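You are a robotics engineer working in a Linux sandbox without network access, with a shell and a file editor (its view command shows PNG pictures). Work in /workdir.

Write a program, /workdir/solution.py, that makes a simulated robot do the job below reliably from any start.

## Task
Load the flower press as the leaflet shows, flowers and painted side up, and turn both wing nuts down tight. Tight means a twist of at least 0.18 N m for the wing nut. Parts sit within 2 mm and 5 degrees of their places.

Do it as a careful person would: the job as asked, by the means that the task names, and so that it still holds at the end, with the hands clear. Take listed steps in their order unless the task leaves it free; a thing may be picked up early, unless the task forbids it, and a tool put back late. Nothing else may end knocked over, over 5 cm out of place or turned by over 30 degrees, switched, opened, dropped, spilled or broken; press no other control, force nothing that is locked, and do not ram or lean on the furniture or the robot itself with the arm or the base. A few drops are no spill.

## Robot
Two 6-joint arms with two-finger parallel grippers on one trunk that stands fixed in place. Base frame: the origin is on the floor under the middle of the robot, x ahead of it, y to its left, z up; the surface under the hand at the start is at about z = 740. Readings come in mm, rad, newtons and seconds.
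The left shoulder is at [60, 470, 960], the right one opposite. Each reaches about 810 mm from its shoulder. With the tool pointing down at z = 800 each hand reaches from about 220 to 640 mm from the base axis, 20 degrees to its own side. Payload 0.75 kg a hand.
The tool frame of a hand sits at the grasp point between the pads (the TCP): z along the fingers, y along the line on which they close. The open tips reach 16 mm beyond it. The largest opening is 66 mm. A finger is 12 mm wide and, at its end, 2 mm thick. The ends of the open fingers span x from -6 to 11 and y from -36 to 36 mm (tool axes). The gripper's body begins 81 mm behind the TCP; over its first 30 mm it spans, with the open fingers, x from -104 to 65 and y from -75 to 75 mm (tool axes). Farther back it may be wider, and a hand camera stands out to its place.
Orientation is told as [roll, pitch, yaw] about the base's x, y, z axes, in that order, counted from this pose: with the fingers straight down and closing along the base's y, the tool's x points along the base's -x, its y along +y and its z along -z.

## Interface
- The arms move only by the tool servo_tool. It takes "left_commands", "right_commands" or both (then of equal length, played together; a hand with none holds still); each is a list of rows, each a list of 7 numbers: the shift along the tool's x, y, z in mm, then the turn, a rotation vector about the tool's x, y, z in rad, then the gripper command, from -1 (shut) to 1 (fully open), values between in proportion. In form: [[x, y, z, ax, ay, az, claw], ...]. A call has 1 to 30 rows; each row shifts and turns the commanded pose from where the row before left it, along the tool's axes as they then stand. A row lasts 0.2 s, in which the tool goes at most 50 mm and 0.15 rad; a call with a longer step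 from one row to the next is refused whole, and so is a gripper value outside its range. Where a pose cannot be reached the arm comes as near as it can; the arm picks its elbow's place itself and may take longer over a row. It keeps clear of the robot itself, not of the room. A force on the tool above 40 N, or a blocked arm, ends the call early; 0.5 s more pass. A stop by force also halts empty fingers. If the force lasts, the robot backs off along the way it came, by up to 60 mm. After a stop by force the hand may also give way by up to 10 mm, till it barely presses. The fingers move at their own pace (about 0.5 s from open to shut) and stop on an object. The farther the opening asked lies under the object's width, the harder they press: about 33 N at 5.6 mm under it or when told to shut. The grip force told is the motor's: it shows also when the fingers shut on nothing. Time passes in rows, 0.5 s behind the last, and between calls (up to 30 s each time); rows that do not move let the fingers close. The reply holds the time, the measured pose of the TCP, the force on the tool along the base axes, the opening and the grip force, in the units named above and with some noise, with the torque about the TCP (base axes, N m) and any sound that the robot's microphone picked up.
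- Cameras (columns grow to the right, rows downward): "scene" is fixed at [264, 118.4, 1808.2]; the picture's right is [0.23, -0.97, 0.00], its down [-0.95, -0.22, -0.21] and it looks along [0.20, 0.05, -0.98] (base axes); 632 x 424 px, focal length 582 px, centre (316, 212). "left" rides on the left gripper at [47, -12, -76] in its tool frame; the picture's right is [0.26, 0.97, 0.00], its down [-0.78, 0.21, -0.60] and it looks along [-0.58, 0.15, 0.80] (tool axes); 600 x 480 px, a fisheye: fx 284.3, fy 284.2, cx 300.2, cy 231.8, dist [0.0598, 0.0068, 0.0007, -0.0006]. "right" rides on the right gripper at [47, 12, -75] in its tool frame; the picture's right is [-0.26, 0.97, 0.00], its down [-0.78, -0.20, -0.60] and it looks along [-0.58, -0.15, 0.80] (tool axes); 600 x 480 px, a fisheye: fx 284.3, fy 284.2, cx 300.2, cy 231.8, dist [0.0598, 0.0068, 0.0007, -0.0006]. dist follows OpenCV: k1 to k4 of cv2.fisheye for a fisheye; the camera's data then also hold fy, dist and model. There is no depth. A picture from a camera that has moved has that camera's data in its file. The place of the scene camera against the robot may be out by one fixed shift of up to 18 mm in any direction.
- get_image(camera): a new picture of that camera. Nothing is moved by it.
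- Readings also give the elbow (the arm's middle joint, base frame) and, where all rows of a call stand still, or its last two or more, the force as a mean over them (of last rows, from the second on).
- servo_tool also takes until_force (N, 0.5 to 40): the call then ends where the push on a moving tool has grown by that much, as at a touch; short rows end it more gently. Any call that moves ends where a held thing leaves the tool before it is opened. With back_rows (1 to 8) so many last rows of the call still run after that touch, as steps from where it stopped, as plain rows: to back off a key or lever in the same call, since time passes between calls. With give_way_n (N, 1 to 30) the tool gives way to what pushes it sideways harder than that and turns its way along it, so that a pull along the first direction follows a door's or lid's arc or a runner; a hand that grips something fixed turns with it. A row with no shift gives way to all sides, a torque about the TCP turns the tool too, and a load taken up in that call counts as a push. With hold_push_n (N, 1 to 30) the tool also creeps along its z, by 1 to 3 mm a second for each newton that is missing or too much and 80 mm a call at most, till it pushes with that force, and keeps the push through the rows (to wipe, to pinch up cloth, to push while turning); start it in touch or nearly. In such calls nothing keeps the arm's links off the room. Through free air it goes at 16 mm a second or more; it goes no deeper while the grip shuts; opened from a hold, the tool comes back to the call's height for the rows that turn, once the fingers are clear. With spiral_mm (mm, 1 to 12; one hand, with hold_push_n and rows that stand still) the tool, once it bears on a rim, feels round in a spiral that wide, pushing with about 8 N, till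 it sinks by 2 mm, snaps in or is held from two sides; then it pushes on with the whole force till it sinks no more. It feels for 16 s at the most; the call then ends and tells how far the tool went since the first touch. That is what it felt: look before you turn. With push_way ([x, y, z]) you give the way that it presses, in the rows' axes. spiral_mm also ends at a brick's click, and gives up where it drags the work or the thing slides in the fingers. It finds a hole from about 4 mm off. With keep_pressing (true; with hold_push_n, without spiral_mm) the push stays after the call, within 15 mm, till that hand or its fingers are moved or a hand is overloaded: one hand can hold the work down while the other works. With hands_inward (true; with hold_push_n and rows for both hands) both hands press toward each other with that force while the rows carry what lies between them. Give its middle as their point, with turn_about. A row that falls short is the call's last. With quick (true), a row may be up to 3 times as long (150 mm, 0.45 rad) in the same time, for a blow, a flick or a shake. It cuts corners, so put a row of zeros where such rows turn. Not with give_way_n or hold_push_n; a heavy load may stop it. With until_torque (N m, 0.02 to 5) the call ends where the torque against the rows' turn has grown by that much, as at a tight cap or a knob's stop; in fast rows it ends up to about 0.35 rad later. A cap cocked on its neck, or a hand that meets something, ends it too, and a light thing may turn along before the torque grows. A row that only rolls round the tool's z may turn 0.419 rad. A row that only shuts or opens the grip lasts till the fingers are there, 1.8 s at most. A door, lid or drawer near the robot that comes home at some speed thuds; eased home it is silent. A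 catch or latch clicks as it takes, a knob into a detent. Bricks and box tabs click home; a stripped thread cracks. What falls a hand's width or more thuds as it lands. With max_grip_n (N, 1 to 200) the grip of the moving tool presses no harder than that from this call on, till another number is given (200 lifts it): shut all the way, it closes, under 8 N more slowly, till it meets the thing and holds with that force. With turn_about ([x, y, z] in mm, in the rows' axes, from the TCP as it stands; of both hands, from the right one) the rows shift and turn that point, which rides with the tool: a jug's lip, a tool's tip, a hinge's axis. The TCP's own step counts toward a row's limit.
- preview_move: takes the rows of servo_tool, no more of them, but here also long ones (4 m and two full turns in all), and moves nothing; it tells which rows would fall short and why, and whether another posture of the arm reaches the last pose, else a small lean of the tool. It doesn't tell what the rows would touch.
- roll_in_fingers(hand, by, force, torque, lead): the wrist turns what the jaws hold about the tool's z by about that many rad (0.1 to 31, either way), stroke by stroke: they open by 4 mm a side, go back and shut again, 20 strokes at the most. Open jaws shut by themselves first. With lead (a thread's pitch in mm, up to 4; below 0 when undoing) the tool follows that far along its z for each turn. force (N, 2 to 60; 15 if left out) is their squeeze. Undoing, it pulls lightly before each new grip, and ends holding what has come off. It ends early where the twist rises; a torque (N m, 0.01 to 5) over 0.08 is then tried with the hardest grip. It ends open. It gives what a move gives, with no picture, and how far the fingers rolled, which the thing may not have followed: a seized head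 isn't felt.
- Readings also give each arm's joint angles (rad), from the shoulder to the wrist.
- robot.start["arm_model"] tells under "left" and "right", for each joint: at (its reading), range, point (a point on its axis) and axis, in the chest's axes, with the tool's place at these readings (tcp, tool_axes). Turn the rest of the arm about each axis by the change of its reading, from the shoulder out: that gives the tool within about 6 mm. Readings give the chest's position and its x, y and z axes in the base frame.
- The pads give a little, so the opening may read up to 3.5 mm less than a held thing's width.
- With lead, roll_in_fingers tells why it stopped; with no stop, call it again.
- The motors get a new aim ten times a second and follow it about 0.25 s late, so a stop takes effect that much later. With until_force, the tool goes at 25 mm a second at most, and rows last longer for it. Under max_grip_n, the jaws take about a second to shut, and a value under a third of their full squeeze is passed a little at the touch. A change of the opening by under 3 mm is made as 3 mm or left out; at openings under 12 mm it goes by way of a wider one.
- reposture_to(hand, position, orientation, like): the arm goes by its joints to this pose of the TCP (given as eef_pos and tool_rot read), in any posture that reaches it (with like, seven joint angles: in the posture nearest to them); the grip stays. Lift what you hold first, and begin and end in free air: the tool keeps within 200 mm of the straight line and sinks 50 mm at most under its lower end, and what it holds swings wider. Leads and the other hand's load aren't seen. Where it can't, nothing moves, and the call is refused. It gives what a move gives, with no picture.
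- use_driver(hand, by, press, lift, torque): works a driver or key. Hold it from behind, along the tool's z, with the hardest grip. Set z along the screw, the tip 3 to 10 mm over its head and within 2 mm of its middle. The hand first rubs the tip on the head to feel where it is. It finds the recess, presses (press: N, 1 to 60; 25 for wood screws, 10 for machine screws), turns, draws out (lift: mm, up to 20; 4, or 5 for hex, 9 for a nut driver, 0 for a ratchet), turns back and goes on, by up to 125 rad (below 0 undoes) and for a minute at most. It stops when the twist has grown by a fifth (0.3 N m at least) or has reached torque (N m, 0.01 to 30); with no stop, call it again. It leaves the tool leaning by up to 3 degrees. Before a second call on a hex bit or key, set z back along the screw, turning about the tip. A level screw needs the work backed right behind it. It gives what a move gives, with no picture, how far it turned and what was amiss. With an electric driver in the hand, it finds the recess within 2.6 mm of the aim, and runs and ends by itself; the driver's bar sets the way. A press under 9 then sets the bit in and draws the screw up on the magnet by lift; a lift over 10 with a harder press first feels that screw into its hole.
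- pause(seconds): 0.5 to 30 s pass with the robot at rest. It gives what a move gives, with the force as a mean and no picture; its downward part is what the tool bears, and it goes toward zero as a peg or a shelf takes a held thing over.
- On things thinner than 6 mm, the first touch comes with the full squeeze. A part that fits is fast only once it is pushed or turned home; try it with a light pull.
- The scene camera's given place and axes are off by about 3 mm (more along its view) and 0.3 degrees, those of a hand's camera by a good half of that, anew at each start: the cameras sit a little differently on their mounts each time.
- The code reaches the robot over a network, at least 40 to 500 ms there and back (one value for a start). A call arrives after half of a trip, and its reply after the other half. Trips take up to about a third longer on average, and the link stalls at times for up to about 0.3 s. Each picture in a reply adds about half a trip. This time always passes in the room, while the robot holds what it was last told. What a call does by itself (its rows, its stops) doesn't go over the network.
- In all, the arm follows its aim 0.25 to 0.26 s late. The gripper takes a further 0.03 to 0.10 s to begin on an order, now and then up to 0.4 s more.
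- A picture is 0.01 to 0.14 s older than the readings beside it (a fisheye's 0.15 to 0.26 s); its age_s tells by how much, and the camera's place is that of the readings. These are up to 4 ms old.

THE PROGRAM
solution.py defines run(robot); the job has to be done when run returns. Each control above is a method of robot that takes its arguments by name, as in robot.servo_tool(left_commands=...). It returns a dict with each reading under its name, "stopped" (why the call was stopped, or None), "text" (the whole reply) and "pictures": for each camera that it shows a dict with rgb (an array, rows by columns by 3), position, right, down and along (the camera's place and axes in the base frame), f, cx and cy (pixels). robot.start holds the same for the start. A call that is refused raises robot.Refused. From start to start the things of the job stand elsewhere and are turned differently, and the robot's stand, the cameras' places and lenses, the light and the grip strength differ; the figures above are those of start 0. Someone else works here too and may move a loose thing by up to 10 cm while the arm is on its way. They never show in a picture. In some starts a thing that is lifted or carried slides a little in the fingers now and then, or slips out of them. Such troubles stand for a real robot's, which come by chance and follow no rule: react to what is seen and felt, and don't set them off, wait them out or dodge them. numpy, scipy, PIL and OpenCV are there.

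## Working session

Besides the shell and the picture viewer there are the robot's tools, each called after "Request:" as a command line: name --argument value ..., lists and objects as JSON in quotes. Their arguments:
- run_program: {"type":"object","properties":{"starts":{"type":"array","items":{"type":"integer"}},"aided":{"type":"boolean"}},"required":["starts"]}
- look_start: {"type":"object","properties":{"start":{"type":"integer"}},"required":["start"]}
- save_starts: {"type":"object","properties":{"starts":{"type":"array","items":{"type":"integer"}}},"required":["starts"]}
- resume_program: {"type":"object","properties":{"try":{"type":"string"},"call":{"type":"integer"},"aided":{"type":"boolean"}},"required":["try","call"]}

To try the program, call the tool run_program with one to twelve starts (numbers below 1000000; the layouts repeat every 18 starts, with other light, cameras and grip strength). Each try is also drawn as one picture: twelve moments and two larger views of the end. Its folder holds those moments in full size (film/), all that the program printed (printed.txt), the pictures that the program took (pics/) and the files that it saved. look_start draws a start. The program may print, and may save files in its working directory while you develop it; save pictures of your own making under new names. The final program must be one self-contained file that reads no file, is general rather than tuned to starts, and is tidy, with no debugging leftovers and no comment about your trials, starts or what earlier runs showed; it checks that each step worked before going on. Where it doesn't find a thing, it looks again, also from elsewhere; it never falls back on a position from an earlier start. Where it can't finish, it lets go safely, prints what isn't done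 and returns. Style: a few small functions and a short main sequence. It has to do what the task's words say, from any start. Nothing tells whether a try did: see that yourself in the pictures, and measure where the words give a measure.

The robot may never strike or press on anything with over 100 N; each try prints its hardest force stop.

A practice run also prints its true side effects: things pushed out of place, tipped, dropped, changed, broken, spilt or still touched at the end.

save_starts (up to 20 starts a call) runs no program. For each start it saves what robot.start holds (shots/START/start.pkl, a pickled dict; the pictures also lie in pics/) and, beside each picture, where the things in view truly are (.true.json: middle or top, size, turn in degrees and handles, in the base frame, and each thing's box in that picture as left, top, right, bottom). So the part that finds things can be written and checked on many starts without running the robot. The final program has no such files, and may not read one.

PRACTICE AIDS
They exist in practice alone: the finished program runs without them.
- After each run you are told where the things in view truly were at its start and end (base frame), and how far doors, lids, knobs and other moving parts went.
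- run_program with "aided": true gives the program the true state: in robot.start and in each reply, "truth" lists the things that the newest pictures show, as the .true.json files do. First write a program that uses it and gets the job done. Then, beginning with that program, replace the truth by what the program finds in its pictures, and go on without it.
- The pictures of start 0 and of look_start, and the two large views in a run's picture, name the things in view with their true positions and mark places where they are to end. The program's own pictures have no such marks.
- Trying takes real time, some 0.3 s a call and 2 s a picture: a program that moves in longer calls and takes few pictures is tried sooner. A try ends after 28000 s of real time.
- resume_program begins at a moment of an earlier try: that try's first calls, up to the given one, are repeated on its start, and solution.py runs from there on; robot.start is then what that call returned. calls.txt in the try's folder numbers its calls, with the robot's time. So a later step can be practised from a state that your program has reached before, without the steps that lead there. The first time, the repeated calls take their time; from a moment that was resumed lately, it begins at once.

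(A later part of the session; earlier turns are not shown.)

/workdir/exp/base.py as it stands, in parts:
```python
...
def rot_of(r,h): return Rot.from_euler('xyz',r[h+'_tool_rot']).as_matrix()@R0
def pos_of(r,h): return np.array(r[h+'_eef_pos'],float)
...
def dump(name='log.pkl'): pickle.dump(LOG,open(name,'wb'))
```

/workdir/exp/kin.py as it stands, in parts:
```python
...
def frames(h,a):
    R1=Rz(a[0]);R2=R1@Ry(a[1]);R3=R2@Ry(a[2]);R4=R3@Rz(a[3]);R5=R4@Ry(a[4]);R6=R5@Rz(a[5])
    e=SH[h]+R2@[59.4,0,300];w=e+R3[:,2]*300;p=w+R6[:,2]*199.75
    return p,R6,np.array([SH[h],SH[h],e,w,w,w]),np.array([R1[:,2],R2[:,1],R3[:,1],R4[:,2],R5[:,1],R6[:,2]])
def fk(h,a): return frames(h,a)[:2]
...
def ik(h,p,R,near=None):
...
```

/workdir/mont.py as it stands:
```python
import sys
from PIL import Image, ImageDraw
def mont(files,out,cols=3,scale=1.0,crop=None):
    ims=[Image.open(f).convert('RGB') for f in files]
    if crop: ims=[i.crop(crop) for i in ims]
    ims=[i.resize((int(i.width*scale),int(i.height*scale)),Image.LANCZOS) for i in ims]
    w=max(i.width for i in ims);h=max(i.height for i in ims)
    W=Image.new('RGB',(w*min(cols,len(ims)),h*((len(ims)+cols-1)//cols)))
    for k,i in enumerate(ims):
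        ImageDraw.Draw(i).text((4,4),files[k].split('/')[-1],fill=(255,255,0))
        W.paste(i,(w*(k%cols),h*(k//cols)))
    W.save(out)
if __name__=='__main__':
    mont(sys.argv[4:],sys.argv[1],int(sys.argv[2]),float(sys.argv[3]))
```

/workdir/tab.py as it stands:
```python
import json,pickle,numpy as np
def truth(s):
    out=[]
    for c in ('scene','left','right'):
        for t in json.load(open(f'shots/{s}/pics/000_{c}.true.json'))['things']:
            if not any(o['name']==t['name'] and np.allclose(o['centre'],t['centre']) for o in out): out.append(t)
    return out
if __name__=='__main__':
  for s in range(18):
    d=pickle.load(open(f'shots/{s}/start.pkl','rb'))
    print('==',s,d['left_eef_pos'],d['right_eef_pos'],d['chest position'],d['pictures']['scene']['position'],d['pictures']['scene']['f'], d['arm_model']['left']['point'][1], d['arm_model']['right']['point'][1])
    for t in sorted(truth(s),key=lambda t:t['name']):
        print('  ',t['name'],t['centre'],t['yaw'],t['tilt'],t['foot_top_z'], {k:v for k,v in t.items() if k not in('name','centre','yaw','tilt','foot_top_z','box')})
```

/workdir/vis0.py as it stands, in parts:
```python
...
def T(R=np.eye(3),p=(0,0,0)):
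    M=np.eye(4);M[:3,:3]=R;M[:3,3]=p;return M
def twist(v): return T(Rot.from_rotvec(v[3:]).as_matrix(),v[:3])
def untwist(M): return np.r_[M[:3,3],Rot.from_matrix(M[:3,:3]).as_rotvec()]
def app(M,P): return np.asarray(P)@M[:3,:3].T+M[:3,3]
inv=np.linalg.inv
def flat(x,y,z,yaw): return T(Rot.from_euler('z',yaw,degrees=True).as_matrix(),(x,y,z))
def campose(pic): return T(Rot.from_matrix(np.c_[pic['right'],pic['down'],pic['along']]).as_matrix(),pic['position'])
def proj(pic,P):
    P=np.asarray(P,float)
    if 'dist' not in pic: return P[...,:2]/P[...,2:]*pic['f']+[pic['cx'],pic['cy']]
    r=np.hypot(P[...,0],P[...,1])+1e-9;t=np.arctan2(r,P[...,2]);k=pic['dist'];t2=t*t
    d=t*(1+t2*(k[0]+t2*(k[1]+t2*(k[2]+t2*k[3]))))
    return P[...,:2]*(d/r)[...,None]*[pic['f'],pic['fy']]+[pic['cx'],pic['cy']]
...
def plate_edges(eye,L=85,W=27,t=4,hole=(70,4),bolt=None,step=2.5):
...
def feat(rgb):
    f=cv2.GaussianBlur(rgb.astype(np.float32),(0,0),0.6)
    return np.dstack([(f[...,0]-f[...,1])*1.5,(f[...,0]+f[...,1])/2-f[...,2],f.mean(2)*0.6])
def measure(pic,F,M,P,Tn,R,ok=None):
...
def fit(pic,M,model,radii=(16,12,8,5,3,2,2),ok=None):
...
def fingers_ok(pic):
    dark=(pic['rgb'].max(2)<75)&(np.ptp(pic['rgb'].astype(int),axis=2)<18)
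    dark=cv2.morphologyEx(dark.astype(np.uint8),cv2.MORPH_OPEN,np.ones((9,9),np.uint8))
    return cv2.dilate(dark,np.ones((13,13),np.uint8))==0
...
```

```bash
cd /workdir
cat > a7.py <<'E'
import pickle,sys
sys.path.insert(0,'exp')
from vis0 import *
from kin import *
from base import pos_of,rot_of
from scipy.optimize import least_squares, minimize
np.set_printoptions(precision=2,suppress=True,linewidth=200)
from tab import truth
def plates(s,h):
    return [(flat(t['centre'][0],t['centre'][1],754+t['size'][2],t['yaw']),t['size'][2]) for t in truth(s) if t['name'].split()[-1] in('pad','blotter') and (t['centre'][1]>100)==(h=='left')]
def score_pts(Ws):
    I=[];O=[];H=[]
    for W,t in Ws:
        xs=np.r_[np.arange(-80,-55,5),np.arange(-35,36,10),np.arange(60,81,5)]
        for sg in(1,-1):
            I+=list(app(W,np.c_[xs,0*xs+sg*23,0*xs]));O+=list(app(W,np.c_[xs,0*xs+sg*33,0*xs]))
            ys=np.arange(-20,21,5.);I+=list(app(W,np.c_[0*ys+sg*81,ys,0*ys]));O+=list(app(W,np.c_[0*ys+sg*91,ys,0*ys]))
    return np.array(I),np.array(O)
out={}
for s in (7,0):
  L=pickle.load(open(f'runs/006_start{s}/log.pkl','rb'))
  for h in('left','right'):
    Ws=plates(s,h);I,O=score_pts(Ws);data=[];x0=np.zeros(6);hist=[]
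    for tag,c,r,pr in L:
        if c!=h: continue
        pic=r['pictures'][c];C=campose(pic);ok=fingers_ok(pic)
        f=pic['rgb'].astype(np.float32);ng=((f[...,0]>f[...,1]*0.97)|(f[...,2]>f[...,1]*1.05)).astype(np.float32)*2-1;ng[~ok]=0
        def cam(x): 
            M=C.copy();M[:3,:3]=Rot.from_rotvec(x[3:]/150).as_matrix()@C[:3,:3];M[:3,3]+=x[:3];return M
        def cost(x,im,pr_):
            Ci=inv(cam(x));a=proj(pic,app(Ci,I));b=proj(pic,app(Ci,O))
            return -map_coordinates(im,a.T[::-1],order=1).mean()+map_coordinates(im,b.T[::-1],order=1).mean()+pr_*((x-x0)**2).sum()
        best=None
        im=cv2.GaussianBlur(ng,(0,0),4);im2=cv2.GaussianBlur(ng,(0,0),1.5)
        for k in range(6 if len(hist)<3 else 2):
            xs=x0+np.random.default_rng(k).normal(0,6,6)*(k>0)
            x=minimize(cost,xs,args=(im,1e-4),method='BFGS',options=dict(eps=.2,maxiter=25)).x
            o=minimize(cost,x,args=(im2,2e-5),method='BFGS',options=dict(eps=.1,maxiter=25))
            if best is None or o.fun<best.fun: best=o
        hist.append(best.x);x0=np.median(hist,0)
        def model(eye):
            E=[plate_edges(app(inv(W),eye),t=t,step=4) for W,t in Ws]
            return np.vstack([app(W,e[0]) for (W,t),e in zip(Ws,E)]),np.vstack([e[1]@W[:3,:3].T for (W,t),e in zip(Ws,E)]),np.concatenate([e[2] for e in E])
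        M,res,K,q,H=fit(pic,inv(cam(best.x)),model,radii=(5,4,3),ok=ok)
        obs=[];F=feat(pic['rgb'])
        for W,t in Ws:
            P,Tn,K=plate_edges(inv(M@W)[:3,3],t=t,step=4);q,n,g=measure(pic,F,M@W,P,Tn,3,ok);obs.append((P[g],q[g],n[g],K[g]))
        p2={k:v for k,v in pic.items() if k!='rgb'}
        data.append(dict(tag=tag,pic=p2,M=M,obs=obs,r={k:v for k,v in pr.items() if k!='truth'},med=np.median(np.abs(res))))
    print(s,h,np.round([d['med'] for d in data],2))
    out[s,h]=(Ws,data)
pickle.dump(out,open('cal.pkl','wb'))
E
time python3 a7.py
```

```text
7 left [0.29 0.35 0.36 0.26 0.41 0.26 0.25 0.27 0.27 0.25 0.33 0.28 0.28 0.33 0.28 0.31 0.25 0.26 0.3  0.27 0.25 0.17 0.26 0.27 0.26 0.27 0.27 0.26 0.23 0.3  0.29 0.28 0.24 0.26 0.24 0.27 0.32 0.36 0.25
 0.33 0.32 0.23 0.25 0.24 0.26 0.14 0.29 0.2  0.31 0.31 0.3  0.27 0.3  0.29]
7 right [0.27 0.18 0.18 0.35 0.23 0.23 0.29 0.2  0.21 0.2  0.2  0.16 0.23 0.15 0.25 0.22 0.28 0.24 0.3  0.3  0.28 0.27 0.23 0.25 0.2  0.23 0.25 0.28 0.15 0.19 0.21 0.32 0.17 0.16 0.19 0.19 0.25 0.19 0.19
 0.3  0.18 0.25 0.18 0.2  0.21 0.25 0.28 0.16 0.18 0.31 0.18 0.3  0.18 0.19]
0 left [0.38 0.28 0.22 0.36 0.37 0.36 0.35 0.34 0.35 0.28 0.27 0.3  0.33 0.31 0.32 0.31 0.32 0.31 0.33 0.35 0.32 0.15 0.28 0.29 0.34 0.32 0.3  0.38 0.34 0.33 0.3  0.36 0.29 0.31 0.28 0.3  0.35 0.3  0.27
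 0.42 0.37 0.28 0.27 0.25 0.27 0.3  0.34 0.24 0.31 0.29 0.24 0.35 0.28 0.29]
0 right [0.33 0.31 0.35 0.28 0.37 0.3  0.3  0.31 0.27 0.38 0.3  0.34 0.29 0.26 0.36 0.3  0.36 0.33 0.36 0.3  0.36 0.38 0.33 0.32 0.33 0.32 0.32 0.33 0.29 0.37 0.52 0.36 0.27 0.29 0.25 0.28 0.29 0.33 0.41
 0.28 0.34 0.29 0.44 0.28 0.29 0.22 0.37 0.25 0.28 0.57 0.85 0.92 0.22 0.61]
real	0m57.138s
user	0m56.672s
sys	0m0.308s
```

```bash
cd /workdir && cat > a8.py <<'E'
import pickle,sys
sys.path.insert(0,'exp')
from vis0 import *
from scipy.optimize import least_squares
np.set_printoptions(precision=2,suppress=True,linewidth=200)
D=pickle.load(open('cal.pkl','rb'));out={}
for key,(Ws,data) in D.items():
    Ws=[W for W,t in Ws];W0=[W.copy() for W in Ws];n=len(Ws)
    def res(d,M,Ws): return np.concatenate([((proj(d['pic'],app(M@W,P))-q)*nn).sum(1) for W,(P,q,nn,K) in zip(Ws,d['obs'])])
    def mv(Ws,x): return [W@twist(np.r_[x[3*i],x[3*i+1],0,0,0,x[3*i+2]]) for i,W in enumerate(Ws)]
    tot=np.zeros(3*n)
    for it in range(8):
        S=np.diag(np.tile([1,1,1e4],n)*1.0);g=S@tot;keep=[]
        for d in data:
            r=res(d,d['M'],Ws);w=1/(1+(r/0.25)**2)**2 if it>2 else 1/(1+(r/0.5)**2)
            Jc=np.stack([(res(d,twist(e*1e-5)@d['M'],Ws)-r)/1e-5 for e in np.eye(6)],1)
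            Jw=np.stack([(res(d,d['M'],mv(Ws,e*1e-5))-r)/1e-5 for e in np.eye(3*n)],1)
            A=Jc.T@(Jc*w[:,None]);B=Jc.T@(Jw*w[:,None]);a=Jc.T@(w*r);Ai=inv(A)
            S+=Jw.T@(Jw*w[:,None])-B.T@Ai@B;g+=Jw.T@(w*r)-B.T@Ai@a;keep.append((Ai,B,a));d['H']=A;d['med']=np.median(np.abs(r));d['n']=len(r)
        x=-np.linalg.solve(S,g);tot+=x;Ws=mv(Ws,x)
        for d,(Ai,B,a) in zip(data,keep): d['M']=twist(-Ai@(a+B@x))@d['M']
    print(key,np.percentile([d['med'] for d in data],[10,50,90,100]),(tot.reshape(-1,3)*[1,1,57.3]).ravel())
    out[key]=(Ws,data)
pickle.dump(out,open('cal2.pkl','wb'))
E
python3 a8.py
cat > a9.py <<'E'
import pickle,sys
sys.path.insert(0,'exp')
from vis0 import *
from kin import *
from base import pos_of,rot_of
from scipy.optimize import least_squares
np.set_printoptions(precision=2,suppress=True,linewidth=200)
D=pickle.load(open('cal2.pkl','rb'))
MOUNT={'left':T(Rot.from_euler('xyz',[-36.65,0,75.17],degrees=True).as_matrix(),(47.1,-12.55,-75.75)),'right':T(Rot.from_euler('xyz',[-36.65,0,104.83],degrees=True).as_matrix(),(47.1,12.55,-75.75))}
def grav(h,a):
    p,R,O,A=frames(h,a);e,w=O[2],O[3];s=O[0]
    ms=[(1,(s+e)/2,.8),(2,(e+w)/2,.9),(5,w+(p-w)*.42,.9)]
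    return np.array([sum(m*9.81e-3*np.cross(c-O[j],[0,0,-1])@A[j] for k,c,m in ms if k>=j) for j in range(6)])
if __name__=='__main__':
  for (s,h),(Ws,data) in D.items():
    data=[d for d in data if d['med']<0.2 and d['n']>120]
    Q=[ik(h,pos_of(d['r'],h),rot_of(d['r'],h)) for d in data];Ct=[inv(d['M']) for d in data]
    G=np.array([grav(h,a) for a in Q])
    def resid(x,mode):
        o=[]
        for a,C,g in zip(Q,Ct,G):
            dq=x[:6]*1e-3
            if mode>=1: dq=dq+np.r_[0,x[18],x[19],x[20],x[21],0]*1e-3*(g-G.mean(0))
            p,R=fk(h,a+dq);P=twist(x[12:18]*[1,1,1,1e-3,1e-3,1e-3])@T(R,p)@twist(x[6:12]*[1,1,1,1e-3,1e-3,1e-3])@MOUNT[h]
            v=T(p=(0,0,0))
            e=untwist(inv(P)@C);o.append(np.r_[app(C,[0,-30,170])-app(P,[0,-30,170]),P[:3,:3]@e[3:]*100])
        return np.array(o)
    for mode in(0,1):
        o=least_squares(lambda x:np.r_[resid(x,mode).ravel(),x[:6]/300,x[6:12]/[10,10,10,20,20,20],x[12:18]/[2,2,2,10,10,10],x[18:]/300],np.zeros(22),loss='soft_l1')
        r=resid(o.x,mode);print(s,h,len(data),'mode',mode,'rms',r.std(0),'\n   dq',o.x[:6],'tool',o.x[6:12],'world',o.x[12:18],'sag',o.x[18:])
E
python3 a9.py
```

```text
(7, 'left') [0.16 0.2  0.26 0.28] [-0.32 -0.7   0.19  0.31  0.77  0.05 -0.01 -0.58  0.14 -0.    0.5   0.05]
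(7, 'right') [0.13 0.17 0.23 0.25] [-0.05 -0.01 -0.12  0.31  0.   -0.   -0.25  0.02 -0.15]
(0, 'left') [0.17 0.2  0.27 0.29] [-0.04 -0.47  0.13  0.57  0.95  0.09 -0.18 -0.33  0.09 -0.35 -0.17  0.05]
(0, 'right') [0.18 0.22 0.32 1.09] [ 0.25 -0.   -0.23  0.56 -0.25 -0.12 -0.81  0.28 -0.31]
7 left 29 mode 0 rms [0.28 0.3  0.26 0.18 0.2  0.1 ] 
   dq [ -8.39   6.66  -3.47   2.25 -27.64 -76.3 ] tool [ 2.33 -0.56 -1.58  0.78 -0.87 -0.33] world [-0.48  0.14  0.28  0.52 -2.36  6.97] sag [0. 0. 0. 0.]
7 left 29 mode 1 rms [0.28 0.29 0.26 0.18 0.2  0.1 ] 
   dq [ -8.03   7.97  -4.24   2.32 -27.75 -76.33] tool [ 2.32 -0.55 -1.4   0.84 -0.87 -0.33] world [-0.46  0.16  0.58  0.53 -2.81  6.61] sag [-0.12  0.37 -0.01  2.46]
7 right 40 mode 0 rms [0.37 0.41 0.89 0.27 0.25 0.18] 
   dq [ -4.08   1.48   2.59  19.6    0.1  -15.39] tool [ 0.07  1.01 -2.9  -1.35 -2.55 -0.07] world [ 0.32 -1.08  2.7   2.53  1.99  2.22] sag [0. 0. 0. 0.]
7 right 40 mode 1 rms [0.34 0.4  0.83 0.28 0.24 0.18] 
   dq [ -4.39  -1.87   3.65  20.07   2.06 -15.24] tool [ 0.09  0.99 -3.5  -1.07 -2.94 -0.07] world [ 0.37 -1.13  0.8   2.38  2.28  2.85] sag [ 0.87 -3.98  0.2  -5.3 ]
0 left 26 mode 0 rms [0.34 0.35 0.26 0.23 0.24 0.07] 
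   dq [-14.03   5.22  -9.03  11.89 -11.02  17.95] tool [ 0.95 -1.38 -1.76  5.6   2.    0.08] world [-0.59  0.1  -1.31  0.51  0.54  9.21] sag [0. 0. 0. 0.]
0 left 26 mode 1 rms [0.31 0.32 0.23 0.23 0.28 0.07] 
   dq [-12.5   10.22 -10.92  12.72 -11.65  16.99] tool [ 0.91 -1.31 -0.98  6.22  1.11  0.08] world [-0.49  0.19 -0.1   0.45 -1.23  7.24] sag [-0.68  0.8   3.76  1.6 ]
0 right 15 mode 0 rms [0.37 0.45 0.54 0.39 0.42 0.12] 
   dq [-11.49   1.47   5.99  22.45  -4.84   5.93] tool [-0.56  2.01 -1.46  3.08 -1.47  0.02] world [ 0.5  -0.77  0.57  0.88 -1.22  5.17] sag [0. 0. 0. 0.]
0 right 15 mode 1 rms [0.32 0.47 0.43 0.41 0.43 0.11] 
   dq [-10.63   3.51   2.32  21.77  -2.69   6.07] tool [-0.61  2.06 -2.08  2.83 -1.89  0.03] world [ 0.4  -0.48  0.13  1.23 -0.98  4.23] sag [ 0.38 -4.9  -3.16 -6.97]
```

```bash
cd /workdir && cat > a10.py <<'E'
import pickle,sys
from vis0 import *
np.set_printoptions(precision=2,suppress=True,linewidth=200)
D=pickle.load(open('cal2.pkl','rb'))
for key,(Ws,data) in D.items():
  print(key)
  for i,W in enumerate(Ws):
    rows=[]
    for d in data:
        P,q,n,K=d['obs'][i]
        if len(P)==0: continue
        M=d['M']@W;uv=proj(d['pic'],app(M,P))
        out=np.zeros_like(P);out[K==0,0]=np.sign(P[K==0,0]);out[K==1,1]=np.sign(P[K==1,1]);out[K==2]=-(P[K==2]-np.c_[np.sign(P[K==2,0])*70,0*P[K==2,:2]])/4
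        sg=np.sign(((proj(d['pic'],app(M,P+out*.1))-uv)*n).sum(1))
        r=((q-uv)*n).sum(1)*sg
        top=P.copy();top[:,2]=0;wd=np.abs(((proj(d['pic'],app(M,top))-uv)*n).sum(1))
        rows.append(np.c_[r,wd,K])
    A=np.vstack(rows);t=-min(d['obs'][i][0][:,2].min() for d in data if len(d['obs'][i][0]))
    s=f' t={t} '
    for nm,m in(('top',(A[:,1]==0)&(A[:,2]<2)),('hole',A[:,2]==2),('s0-1',(A[:,1]>0)&(A[:,1]<1)),('s1-2',(A[:,1]>=1)&(A[:,1]<2)),('s2-3',(A[:,1]>=2)&(A[:,1]<3)),('s3+',A[:,1]>=3)):
        if m.sum(): s+=f'{nm} {np.percentile(A[m,0],[25,50,75])} '
    print(s)
E
python3 a10.py; python3 mont.py pics/m.png 3 1 $(ls runs/006_start0/pics/*_right.png | sed -n '3,5p') $(ls runs/006_start0/pics/*_left.png | sed -n '3,5p')
```

```text
(7, 'left')
 t=4.0 top [-0.14 -0.02  0.07] hole [0.27 0.54 0.83] s0-1 [-0.18 -0.06  0.03] s1-2 [-0.77 -0.16 -0.03] s2-3 [-1.32 -0.55 -0.06] s3+ [-0.62 -0.54 -0.38] 
 t=3.0 top [-0.09  0.01  0.11] hole [0.26 0.56 0.96] s0-1 [-0.1   0.01  0.1 ] s1-2 [-0.81 -0.52 -0.18] s2-3 [-2.02 -1.69 -1.38] s3+ [-0.75 -0.75 -0.72] 
 t=4.0 top [-0.12 -0.02  0.06] hole [0.35 0.59 0.92] s0-1 [-0.17 -0.02  0.08] s1-2 [-0.7  -0.4  -0.11] s2-3 [-0.56 -0.2   0.03] s3+ [-0.47 -0.37 -0.26] 
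 t=4.0 top [-0.13 -0.03  0.07] hole [0.31 0.58 0.92] s0-1 [-0.11  0.01  0.08] s1-2 [-0.72 -0.26  0.01] s2-3 [-1.09 -0.67 -0.16] s3+ [-0.61 -0.41  0.05] 
(7, 'right')
 t=3.0 top [-0.1  -0.01  0.07] hole [0.3  0.5  0.79] s0-1 [-0.13  0.01  0.12] s1-2 [-0.71 -0.27 -0.08] s2-3 [-1.9  -0.78 -0.21] 
 t=4.0 top [-0.1  -0.02  0.06] hole [0.29 0.49 0.75] s0-1 [-0.25 -0.06  0.07] s1-2 [-0.79 -0.46 -0.11] s2-3 [-1.21 -0.69 -0.15] s3+ [-3.2  -1.83 -0.39] 
 t=3.0 top [-0.08 -0.    0.08] hole [0.23 0.52 0.82] s0-1 [-0.13  0.    0.1 ] s1-2 [-1.12 -0.78 -0.51] s2-3 [-2.01 -1.24 -0.6 ] 
(0, 'left')
 t=4.0 top [-0.1  -0.    0.11] hole [0.26 0.57 0.89] s0-1 [-0.22 -0.03  0.08] s1-2 [-0.49 -0.18 -0.01] s2-3 [-0.85 -0.48 -0.19] s3+ [-0.45 -0.27 -0.11] 
 t=3.0 top [-0.1   0.01  0.1 ] hole [0.34 0.66 1.03] s0-1 [-0.07  0.04  0.16] s1-2 [-0.67 -0.38 -0.09] s2-3 [-1.59 -1.12 -0.8 ] s3+ [-1.   -0.73 -0.66] 
 t=4.0 top [-0.13 -0.01  0.09] hole [0.36 0.65 1.01] s0-1 [-0.06  0.06  0.17] s1-2 [-0.62 -0.31 -0.06] s2-3 [-0.67 -0.34 -0.08] s3+ [-1.24  0.04  0.06] 
 t=4.0 top [-0.18 -0.04  0.08] hole [0.29 0.6  0.99] s0-1 [-0.06  0.07  0.18] s1-2 [-0.76 -0.4  -0.09] s2-3 [-0.97 -0.42 -0.13] s3+ [-0.92 -0.58 -0.19] 
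(0, 'right')
 t=3.0 top [-0.19 -0.04  0.06] hole [0.38 0.72 1.03] s0-1 [-0.08  0.06  0.18] s1-2 [-0.7  -0.47 -0.19] s2-3 [-1.3  -0.6  -0.05] 
 t=4.0 top [-0.16 -0.04  0.06] hole [0.42 0.71 1.02] s0-1 [-0.15  0.    0.13] s1-2 [-0.56 -0.27  0.02] s2-3 [-0.87 -0.41 -0.04] s3+ [-1.53 -0.08  0.02] 
 t=3.0 top [-0.09  0.02  0.17] hole [0.27 0.73 1.2 ] s0-1 [0.08 0.32 0.45] s1-2 [-0.42 -0.11  0.04] s2-3 [-0.71 -0.21 -0.  ] 
```

View /workdir/pics/m.png

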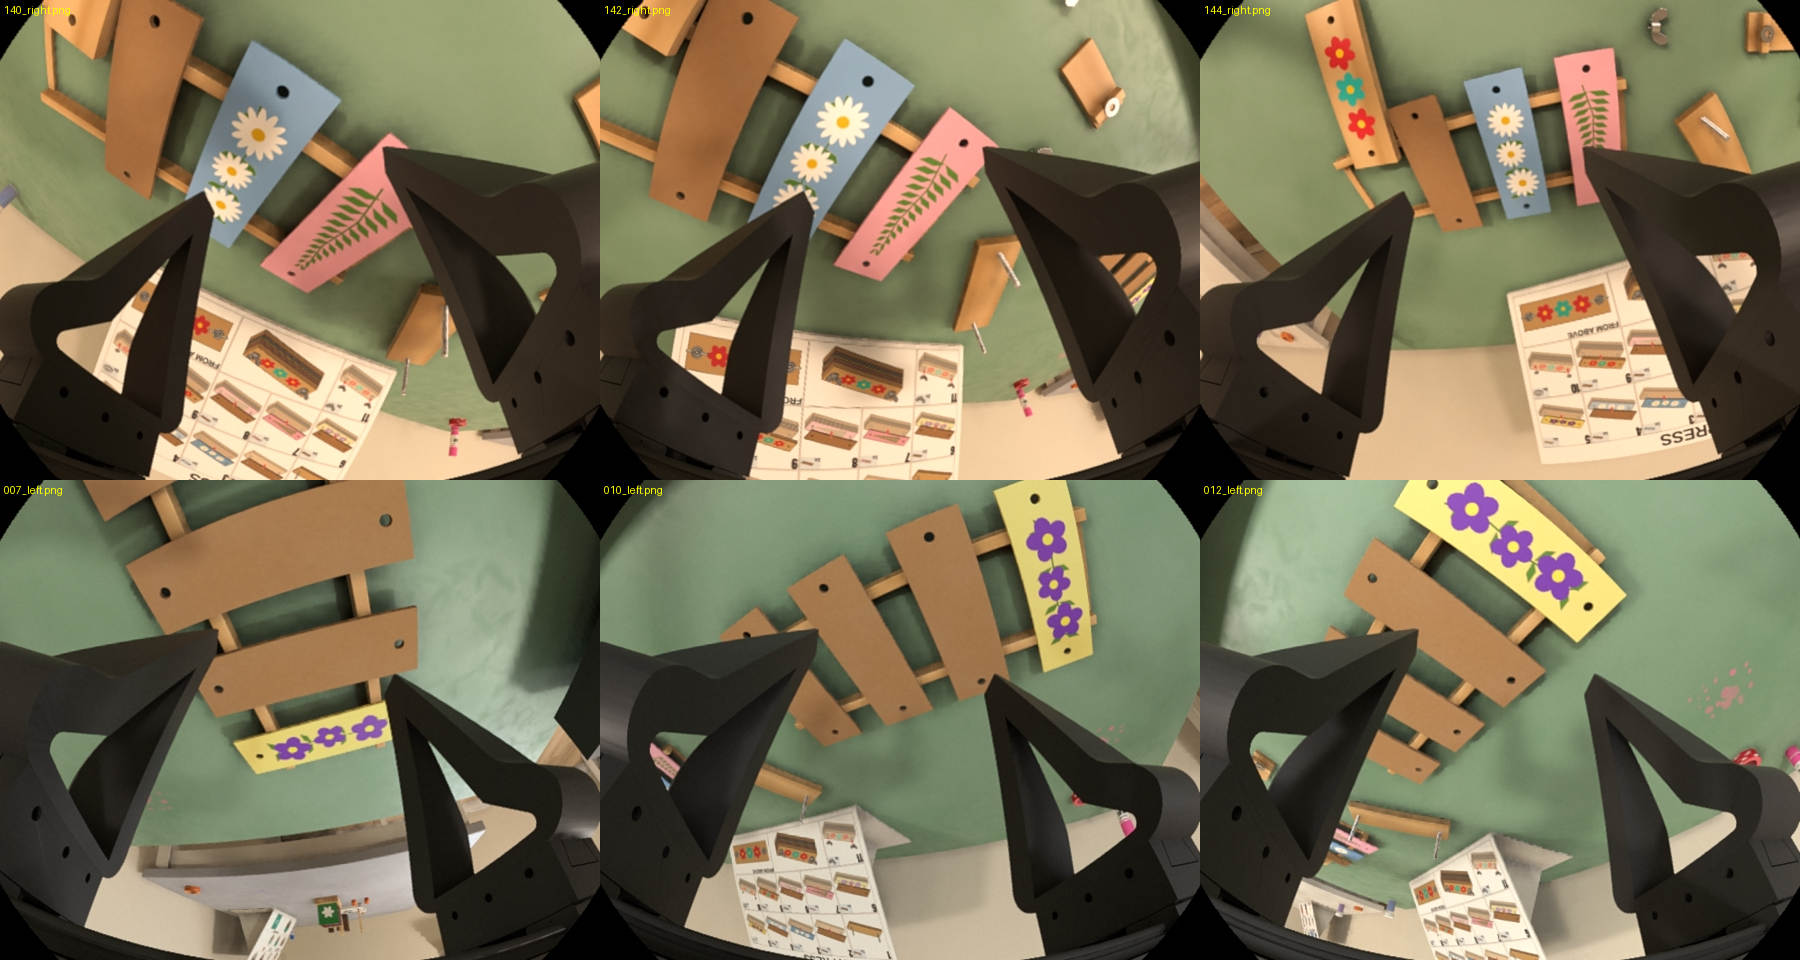

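```bash
cd /workdir
mkdir -p src && cat > src/a_geom.py <<'E'
import cv2
import numpy as np
from scipy.spatial.transform import Rotation

inv = np.linalg.inv
norm = np.linalg.norm


def frame(R=np.eye(3), p=(0, 0, 0)):
    M = np.eye(4)
    M[:3, :3], M[:3, 3] = R, p
    return M


def shift(x=0, y=0, z=0):
    return frame(p=(x, y, z))


def turn(axis, angle):
    c, s = np.cos(angle), np.sin(angle)
    i, j = {"x": (1, 2), "y": (2, 0), "z": (0, 1)}[axis]
    M = np.eye(4)
    M[i, i], M[i, j], M[j, i], M[j, j] = c, -s, s, c
    return M


def twist(v):
    return frame(cv2.Rodrigues(np.array(v[3:], float))[0], v[:3])


def untwist(M):
    return np.r_[M[:3, 3], Rotation.from_matrix(M[:3, :3]).as_rotvec()]


def place(M, points):
    return np.asarray(points, float) @ M[:3, :3].T + M[:3, 3]


def flat(x, y, z, yaw):
    return shift(x, y, z) @ turn("z", yaw)


def heading(M):
    return np.arctan2(M[1, 0], M[0, 0])


DOWN = turn("y", np.pi)
SHOULDER = {"left": np.array([60., 470, 960]), "right": np.array([60., -470, 960])}
UPPER, BEND, FORE, HAND = 305.82, 0.19547, 300., 199.75


def forward(side, q):
    """Pose of the TCP for the six joint angles."""
    return (shift(*SHOULDER[side]) @ turn("z", q[0]) @ turn("y", q[1] + BEND) @ shift(z=UPPER)
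            @ turn("y", q[2] - BEND) @ shift(z=FORE) @ turn("z", q[3]) @ turn("y", q[4])
            @ turn("z", q[5]) @ shift(z=HAND))


def inverse(side, M):
    """Joint angles for a pose of the TCP; a pose out of reach gives a straight elbow."""
    w = M[:3, 3] - HAND * M[:3, 2] - SHOULDER[side]
    elbow = np.arccos(np.clip((w @ w - UPPER ** 2 - FORE ** 2) / (2 * UPPER * FORE), -1, 1))
    waist = np.arctan2(w[1], w[0])
    lean = np.arctan2(norm(w[:2]), w[2]) - np.arctan2(FORE * np.sin(elbow), UPPER + FORE * np.cos(elbow))
    W = (turn("z", waist) @ turn("y", lean + elbow)).T @ M
    return np.array([waist, lean - BEND, elbow + BEND, np.arctan2(W[1, 2], W[0, 2]),
                     np.arccos(np.clip(W[2, 2], -1, 1)), np.arctan2(W[2, 1], -W[2, 0])])
E
cat > exp/e5.py <<'E'
import pickle
class Arm:
    def __init__(s,robot,side):
        s.robot,s.side,s.r=robot,side,robot.start; s.claw=1.
        s.aim=s.q()
        s.lead=np.array([[4,30,9,6,9,6],[4,14,9,6,7,6]])*1e-3
    def read(s):
        r=s.r; return frame(Rotation.from_euler('xyz',r[s.side+'_tool_rot']).as_matrix(),r[s.side+'_eef_pos'])@DOWN
    def q(s): return inverse(s.side,s.read())
    def send(s,qs,**k):
        rows=[];M=forward(s.side,s.aim)
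        for q in qs:
            N=forward(s.side,q); rows.append([float(v) for v in untwist(inv(M)@N)]+[s.claw]); M=N
        s.aim=qs[-1].copy()
        for i in range(0,len(rows),30): s.r=s.robot.servo_tool(**{s.side+'_commands':rows[i:i+30]},**k)
        if 'reach' in s.r['text'] or s.r['stopped']: print(s.r['text'])
    def leads(s,d): return np.where(d>0,s.lead[1],-s.lead[0])
    def go(s,g):
        a=s.aim;u=untwist(inv(forward(s.side,a))@forward(s.side,g));n=int(max(norm(u[:3])/25,np.abs(g-a).max()/.08))+1
        L=s.leads(g-s.q())
        s.send([a+(g-a+L)*(i+1)/n for i in range(n)]+[g+L]*2+[g])
def run(robot):
    rng=np.random.default_rng(0);D=[]
    for side,sg in(('left',1),('right',-1)):
        A=Arm(robot,side)
        for k in range(9):
            M=flat(rng.uniform(280,400),sg*rng.uniform(0,120),rng.uniform(850,870),rng.uniform(-.5,.5))@DOWN
            g=inverse(side,M)
            A.go(inverse(side,shift(rng.normal(0,20),rng.normal(0,20),30)@M)); q0=A.q(); A.go(g)
            mode=k%3;D.append((side,mode,-1,g,q0,g,A.r))
            bias=np.zeros(6)
            for it in range(6):
                q=A.q();e=g-q
                if mode==0:
                    c=g+A.leads(e)*np.clip(np.abs(e)/.003,0,1); A.send([c]*3+[g])
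                elif mode==1:
                    c=q+A.leads(e)*np.clip(np.abs(e)/.001,0,.8)+np.where(np.abs(e)>.004,e,0); A.send([c]*12+[q+e*.5])
                else:
                    if it: bias+=e*.7
                    c=g+bias; A.send([c+np.array([8,35,20,16,20,16])*1e-3*(-1)**(i//2)*(1-i/20) for i in range(20)]+[c])
                D.append((side,mode,it,g,q,c,A.r))
        A.go(inverse(side,flat(300,sg*350,1000,0)@DOWN))
    pickle.dump(D,open('ctl.pkl','wb'))
E
cat src/a_geom.py exp/e5.py > solution.py
cat > a11.py <<'E'
import pickle,sys,glob
exec(open('src/a_geom.py').read())
np.set_printoptions(precision=1,suppress=True,linewidth=200)
S={}
for f in sorted(glob.glob(f'runs/{sys.argv[1]}*/ctl.pkl')):
  for side,mode,it,g,q0,c,r in pickle.load(open(f,'rb')):
    M=frame(Rotation.from_euler('xyz',r[side+'_tool_rot']).as_matrix(),r[side+'_eef_pos'])@DOWN
    q=inverse(side,M);G=forward(side,g);d=(turn('z',-g[0])@np.r_[M[:3,3]-G[:3,3],0])[:3]
    S.setdefault((mode,it),[]).append(np.r_[(q-g)*1e3,d,d[0]-d[2]*0.25])
for k in sorted(S): A=np.array(S[k]);print(k,len(A),'rms',np.sqrt((A**2).mean(0)),'med',np.round(np.median(np.abs(A),0)[6:],2).tolist())
E
```

```text
(no output)
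```

Request:
run_program --starts '[1,2,3,4]' --aided true

```text
start 1: the program crashed; ended at 43 s after 19 calls; force stops 0; side effects: none; picture: runs/007_start1/film.png
truly, at the start (base frame, mm): press base middle [523.0, 31.0, 771.0], turned -143.0 degrees; cardboard pad middle [551.0, 264.0, 756.0], turned 20.0 degrees; daisy blotter middle [523.0, -222.0, 755.0], turned -8.0 degrees; cardboard pad middle [514.0, -307.0, 756.0], turned -9.0 degrees; violet blotter middle [473.0, 507.0, 755.0], turned 20.0 degrees; cardboard pad middle [525.0, 345.0, 756.0], turned 19.0 degrees; fern blotter middle [531.0, -137.0, 755.0], turned -7.0 degrees; cardboard pad middle [499.0, 426.0, 756.0], turned 17.0 degrees; painted board middle [513.0, -486.0, 754.0], turned -103.0 degrees; washer middle [390.0, 104.0, 755.0], turned -93.0 degrees; washer middle [387.0, 9.0, 755.0], turned -91.0 degrees; wing nut middle [293.0, 60.0, 747.0], turned -63.0 degrees; wing nut middle [343.0, -92.0, 747.0], turned -23.0 degrees; washer rest middle [392.0, 126.0, 747.0], turned -93.0 degrees; washer rest middle [386.0, -13.0, 747.0], turned -91.0 degrees; drying rest middle [519.0, -264.0, 747.0], turned -96.0 degrees
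truly, at the end (base frame, mm): press base middle [523.0, 31.0, 771.0], turned -143.0 degrees; cardboard pad middle [551.0, 264.0, 756.0], turned 20.0 degrees; daisy blotter middle [523.0, -222.0, 755.0], turned -8.0 degrees; cardboard pad middle [514.0, -307.0, 756.0], turned -9.0 degrees; violet blotter middle [473.0, 507.0, 755.0], turned 20.0 degrees; cardboard pad middle [525.0, 345.0, 756.0], turned 19.0 degrees; fern blotter middle [531.0, -137.0, 755.0], turned -7.0 degrees; cardboard pad middle [499.0, 426.0, 756.0], turned 17.0 degrees; painted board middle [513.0, -486.0, 754.0], turned -103.0 degrees; washer middle [390.0, 104.0, 755.0], turned -93.0 degrees; washer middle [387.0, 9.0, 755.0], turned -91.0 degrees; wing nut middle [293.0, 60.0, 747.0], turned -63.0 degrees; wing nut middle [343.0, -92.0, 747.0], turned -23.0 degrees; washer rest middle [386.0, -13.0, 747.0], turned -91.0 degrees; washer rest middle [392.0, 126.0, 747.0], turned -93.0 degrees; drying rest middle [519.0, -264.0, 747.0], turned -96.0 degrees
Traceback (most recent call last):
  File "solution.py", line 107, in run
    c=g+bias; A.send([c+np.array([8,35,20,16,20,16])*1e-3*(-1)**(i//2)*(1-i/20) for i in range(20)]+[c])
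              ~~~~~~^^^^^^^^^^^^^^^^^^^^^^^^^^^^^^^^^^^^^^^^^^^^^^^^^^^^^^^^^^^^^^^^^^^^^^^^^^^^^^^^^^^^
  File "solution.py", line 82, in send
    for i in range(0,len(rows),30): s.r=s.robot.servo_tool(**{s.side+'_commands':rows[i:i+30]},**k)
                                        ~~~~~~~~~~~~~~~~~~^^^^^^^^^^^^^^^^^^^^^^^^^^^^^^^^^^^^^^^^^
Refused: row 3 steps farther than a row can; nothing moved

start 2: the program crashed; ended at 40 s after 19 calls; force stops 0; side effects: none; picture: runs/007_start2/film.png
truly, at the start (base frame, mm): press base middle [603.0, 96.0, 771.0], turned -102.0 degrees; cardboard pad middle [559.0, 289.0, 756.0], turned -10.0 degrees; daisy blotter middle [587.0, -151.0, 755.0], turned 7.0 degrees; cardboard pad middle [601.0, -235.0, 756.0], turned 6.0 degrees; violet blotter middle [610.0, 539.0, 755.0], turned -10.0 degrees; cardboard pad middle [576.0, 372.0, 756.0], turned -11.0 degrees; fern blotter middle [574.0, -67.0, 755.0], turned 8.0 degrees; cardboard pad middle [593.0, 456.0, 756.0], turned -13.0 degrees; painted board middle [436.0, -380.0, 746.0], turned -95.0 degrees; washer middle [498.0, 137.0, 755.0], turned -109.0 degrees; washer middle [377.0, 124.0, 755.0], turned -73.0 degrees; wing nut middle [514.0, 12.0, 747.0], turned 146.0 degrees; wing nut middle [266.0, 186.0, 747.0], turned 174.0 degrees; washer rest middle [384.0, 103.0, 747.0], turned -73.0 degrees; washer rest middle [506.0, 157.0, 747.0], turned -109.0 degrees; drying rest middle [594.0, -192.0, 747.0], turned -81.0 degrees
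truly, at the end (base frame, mm): press base middle [603.0, 96.0, 771.0], turned -102.0 degrees; cardboard pad middle [559.0, 289.0, 756.0], turned -10.0 degrees; daisy blotter middle [587.0, -151.0, 755.0], turned 7.0 degrees; cardboard pad middle [601.0, -235.0, 756.0], turned 6.0 degrees; violet blotter middle [610.0, 539.0, 755.0], turned -10.0 degrees; cardboard pad middle [576.0, 372.0, 756.0], turned -11.0 degrees; fern blotter middle [574.0, -67.0, 755.0], turned 8.0 degrees; cardboard pad middle [593.0, 456.0, 756.0], turned -13.0 degrees; painted board middle [436.0, -380.0, 746.0], turned -95.0 degrees; washer middle [498.0, 137.0, 755.0], turned -109.0 degrees; washer middle [377.0, 124.0, 755.0], turned -73.0 degrees; wing nut middle [514.0, 12.0, 747.0], turned 146.0 degrees; wing nut middle [266.0, 186.0, 747.0], turned 174.0 degrees; washer rest middle [384.0, 103.0, 747.0], turned -73.0 degrees; washer rest middle [506.0, 157.0, 747.0], turned -109.0 degrees; drying rest middle [594.0, -192.0, 747.0], turned -81.0 degrees
time: 38.8
left_eef_pos: [371.7, 21.4, 884.8]
left_tool_rot: [0.005, 0.003, -0.089]
left_contact_force: [-12.0, 19.3, -2.1]
left_torque: [-0.19, -0.2, 0.02]
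left_width: 66.0
left_grip_force: 0.1
left_joint angles: [0.963, 0.77, 0.0, 0.965, 0.0, 1.412, 0.874]
left_elbow: [204.0, 263.1, 1133.9]
left hand out of reach, approached as far as the arm can: row 7 (row 7: the arm would meet the other arm; short by 8.0 mm and 0.07 rad)
right_eef_pos: [343.8, -84.1, 1019.4]
right_tool_rot: [-0.014, 0.008, 0.002]
right_contact_force: [-0.3, -0.8, -0.8]
right_torque: [0.04, -0.01, -0.02]
right_width: 66.0
right_grip_force: 0.0
right_joint angles: [0.937, 0.443, 0.0, 1.084, 0.0, 1.632, 0.935]
right_elbow: [168.1, -323.0, 1205.1]
left joints allow a turn about the tool's z of: [3.84, -2.094]
chest position: [0.1, -0.0, 960.0]
chest axes: [[1.0, 0.0, 0.0], [0.0, 1.0, 0.0], [0.0, 0.0, 1.0]]
Traceback (most recent call last):
  File "solution.py", line 107, in run
    c=g+bias; A.send([c+np.array([8,35,20,16,20,16])*1e-3*(-1)**(i//2)*(1-i/20) for i in range(20)]+[c])
              ~~~~~~^^^^^^^^^^^^^^^^^^^^^^^^^^^^^^^^^^^^^^^^^^^^^^^^^^^^^^^^^^^^^^^^^^^^^^^^^^^^^^^^^^^^
  File "solution.py", line 82, in send
    for i in range(0,len(rows),30): s.r=s.robot.servo_tool(**{s.side+'_commands':rows[i:i+30]},**k)
                                        ~~~~~~~~~~~~~~~~~~^^^^^^^^^^^^^^^^^^^^^^^^^^^^^^^^^^^^^^^^^
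Refused: row 3 steps farther than a row can; nothing moved

start 3: the program crashed; ended at 44 s after 19 calls; force stops 0; side effects: none; picture: runs/007_start3/film.png
truly, at the start (base frame, mm): press base middle [552.0, 28.0, 771.0], turned 5.0 degrees; cardboard pad middle [580.0, 191.0, 756.0], turned 21.0 degrees; daisy blotter middle [567.0, -189.0, 755.0], turned -8.0 degrees; cardboard pad middle [558.0, -273.0, 756.0], turned -7.0 degrees; violet blotter middle [498.0, 432.0, 755.0], turned 21.0 degrees; cardboard pad middle [552.0, 271.0, 756.0], turned 20.0 degrees; fern blotter middle [576.0, -105.0, 755.0], turned -7.0 degrees; cardboard pad middle [525.0, 352.0, 756.0], turned 18.0 degrees; painted board middle [603.0, -342.0, 760.0], turned -176.0 degrees; washer middle [340.0, -30.0, 755.0], turned -73.0 degrees; washer middle [400.0, -24.0, 755.0], turned -90.0 degrees; wing nut middle [393.0, 263.0, 747.0], turned -164.0 degrees; wing nut middle [321.0, 210.0, 747.0], turned 139.0 degrees; washer rest middle [400.0, -46.0, 747.0], turned -90.0 degrees; washer rest middle [333.0, -9.0, 747.0], turned -73.0 degrees; drying rest middle [563.0, -231.0, 747.0], turned -96.0 degrees
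truly, at the end (base frame, mm): press base middle [552.0, 28.0, 771.0], turned 5.0 degrees; cardboard pad middle [580.0, 191.0, 756.0], turned 21.0 degrees; daisy blotter middle [567.0, -189.0, 755.0], turned -8.0 degrees; cardboard pad middle [558.0, -273.0, 756.0], turned -7.0 degrees; violet blotter middle [498.0, 432.0, 755.0], turned 21.0 degrees; cardboard pad middle [552.0, 271.0, 756.0], turned 20.0 degrees; fern blotter middle [576.0, -105.0, 755.0], turned -7.0 degrees; cardboard pad middle [525.0, 352.0, 756.0], turned 18.0 degrees; painted board middle [603.0, -342.0, 760.0], turned -176.0 degrees; washer middle [340.0, -30.0, 755.0], turned -73.0 degrees; washer middle [400.0, -24.0, 755.0], turned -90.0 degrees; wing nut middle [393.0, 263.0, 747.0], turned -164.0 degrees; wing nut middle [321.0, 210.0, 747.0], turned 139.0 degrees; washer rest middle [400.0, -46.0, 747.0], turned -90.0 degrees; washer rest middle [333.0, -9.0, 747.0], turned -73.0 degrees; drying rest middle [563.0, -231.0, 747.0], turned -96.0 degrees
Traceback (most recent call last):
  File "solution.py", line 107, in run
    c=g+bias; A.send([c+np.array([8,35,20,16,20,16])*1e-3*(-1)**(i//2)*(1-i/20) for i in range(20)]+[c])
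              ~~~~~~^^^^^^^^^^^^^^^^^^^^^^^^^^^^^^^^^^^^^^^^^^^^^^^^^^^^^^^^^^^^^^^^^^^^^^^^^^^^^^^^^^^^
  File "solution.py", line 82, in send
    for i in range(0,len(rows),30): s.r=s.robot.servo_tool(**{s.side+'_commands':rows[i:i+30]},**k)
                                        ~~~~~~~~~~~~~~~~~~^^^^^^^^^^^^^^^^^^^^^^^^^^^^^^^^^^^^^^^^^
Refused: row 3 steps farther than a row can; nothing moved

start 4: the program crashed; ended at 42 s after 19 calls; force stops 0; side effects: none; picture: runs/007_start4/film.png
truly, at the start (base frame, mm): press base middle [606.0, 59.0, 771.0], turned 40.0 degrees; cardboard pad middle [572.0, 236.0, 756.0], turned 11.0 degrees; daisy blotter middle [587.0, -201.0, 755.0], turned 5.0 degrees; cardboard pad middle [597.0, -285.0, 756.0], turned 4.0 degrees; violet blotter middle [531.0, 488.0, 755.0], turned 11.0 degrees; cardboard pad middle [559.0, 320.0, 756.0], turned 10.0 degrees; fern blotter middle [577.0, -117.0, 755.0], turned 6.0 degrees; cardboard pad middle [545.0, 404.0, 756.0], turned 8.0 degrees; painted board middle [504.0, -487.0, 746.0], turned 26.0 degrees; washer middle [376.0, 61.0, 755.0], turned -107.0 degrees; washer middle [482.0, 45.0, 755.0], turned -105.0 degrees; wing nut middle [474.0, 103.0, 747.0], turned 91.0 degrees; wing nut middle [361.0, 196.0, 747.0], turned -134.0 degrees; drying rest middle [592.0, -243.0, 747.0], turned -83.0 degrees; washer rest middle [382.0, 82.0, 747.0], turned -107.0 degrees; washer rest middle [477.0, 23.0, 747.0], turned -105.0 degrees
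truly, at the end (base frame, mm): press base middle [606.0, 59.0, 771.0], turned 40.0 degrees; cardboard pad middle [572.0, 236.0, 756.0], turned 11.0 degrees; daisy blotter middle [587.0, -201.0, 755.0], turned 5.0 degrees; cardboard pad middle [597.0, -285.0, 756.0], turned 4.0 degrees; violet blotter middle [531.0, 488.0, 755.0], turned 11.0 degrees; cardboard pad middle [559.0, 320.0, 756.0], turned 10.0 degrees; fern blotter middle [577.0, -117.0, 755.0], turned 6.0 degrees; cardboard pad middle [545.0, 404.0, 756.0], turned 8.0 degrees; painted board middle [504.0, -487.0, 746.0], turned 26.0 degrees; washer middle [376.0, 61.0, 755.0], turned -107.0 degrees; washer middle [482.0, 45.0, 755.0], turned -105.0 degrees; wing nut middle [474.0, 103.0, 747.0], turned 91.0 degrees; wing nut middle [361.0, 196.0, 747.0], turned -134.0 degrees; washer rest middle [382.0, 82.0, 747.0], turned -107.0 degrees; washer rest middle [477.0, 23.0, 747.0], turned -105.0 degrees; drying rest middle [592.0, -243.0, 747.0], turned -83.0 degrees
Traceback (most recent call last):
  File "solution.py", line 107, in run
    c=g+bias; A.send([c+np.array([8,35,20,16,20,16])*1e-3*(-1)**(i//2)*(1-i/20) for i in range(20)]+[c])
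              ~~~~~~^^^^^^^^^^^^^^^^^^^^^^^^^^^^^^^^^^^^^^^^^^^^^^^^^^^^^^^^^^^^^^^^^^^^^^^^^^^^^^^^^^^^
  File "solution.py", line 82, in send
    for i in range(0,len(rows),30): s.r=s.robot.servo_tool(**{s.side+'_commands':rows[i:i+30]},**k)
                                        ~~~~~~~~~~~~~~~~~~^^^^^^^^^^^^^^^^^^^^^^^^^^^^^^^^^^^^^^^^^
Refused: row 3 steps farther than a row can; nothing moved
```

```bash
cd /workdir; python3 a11.py 007
```

```text
(no output)
```

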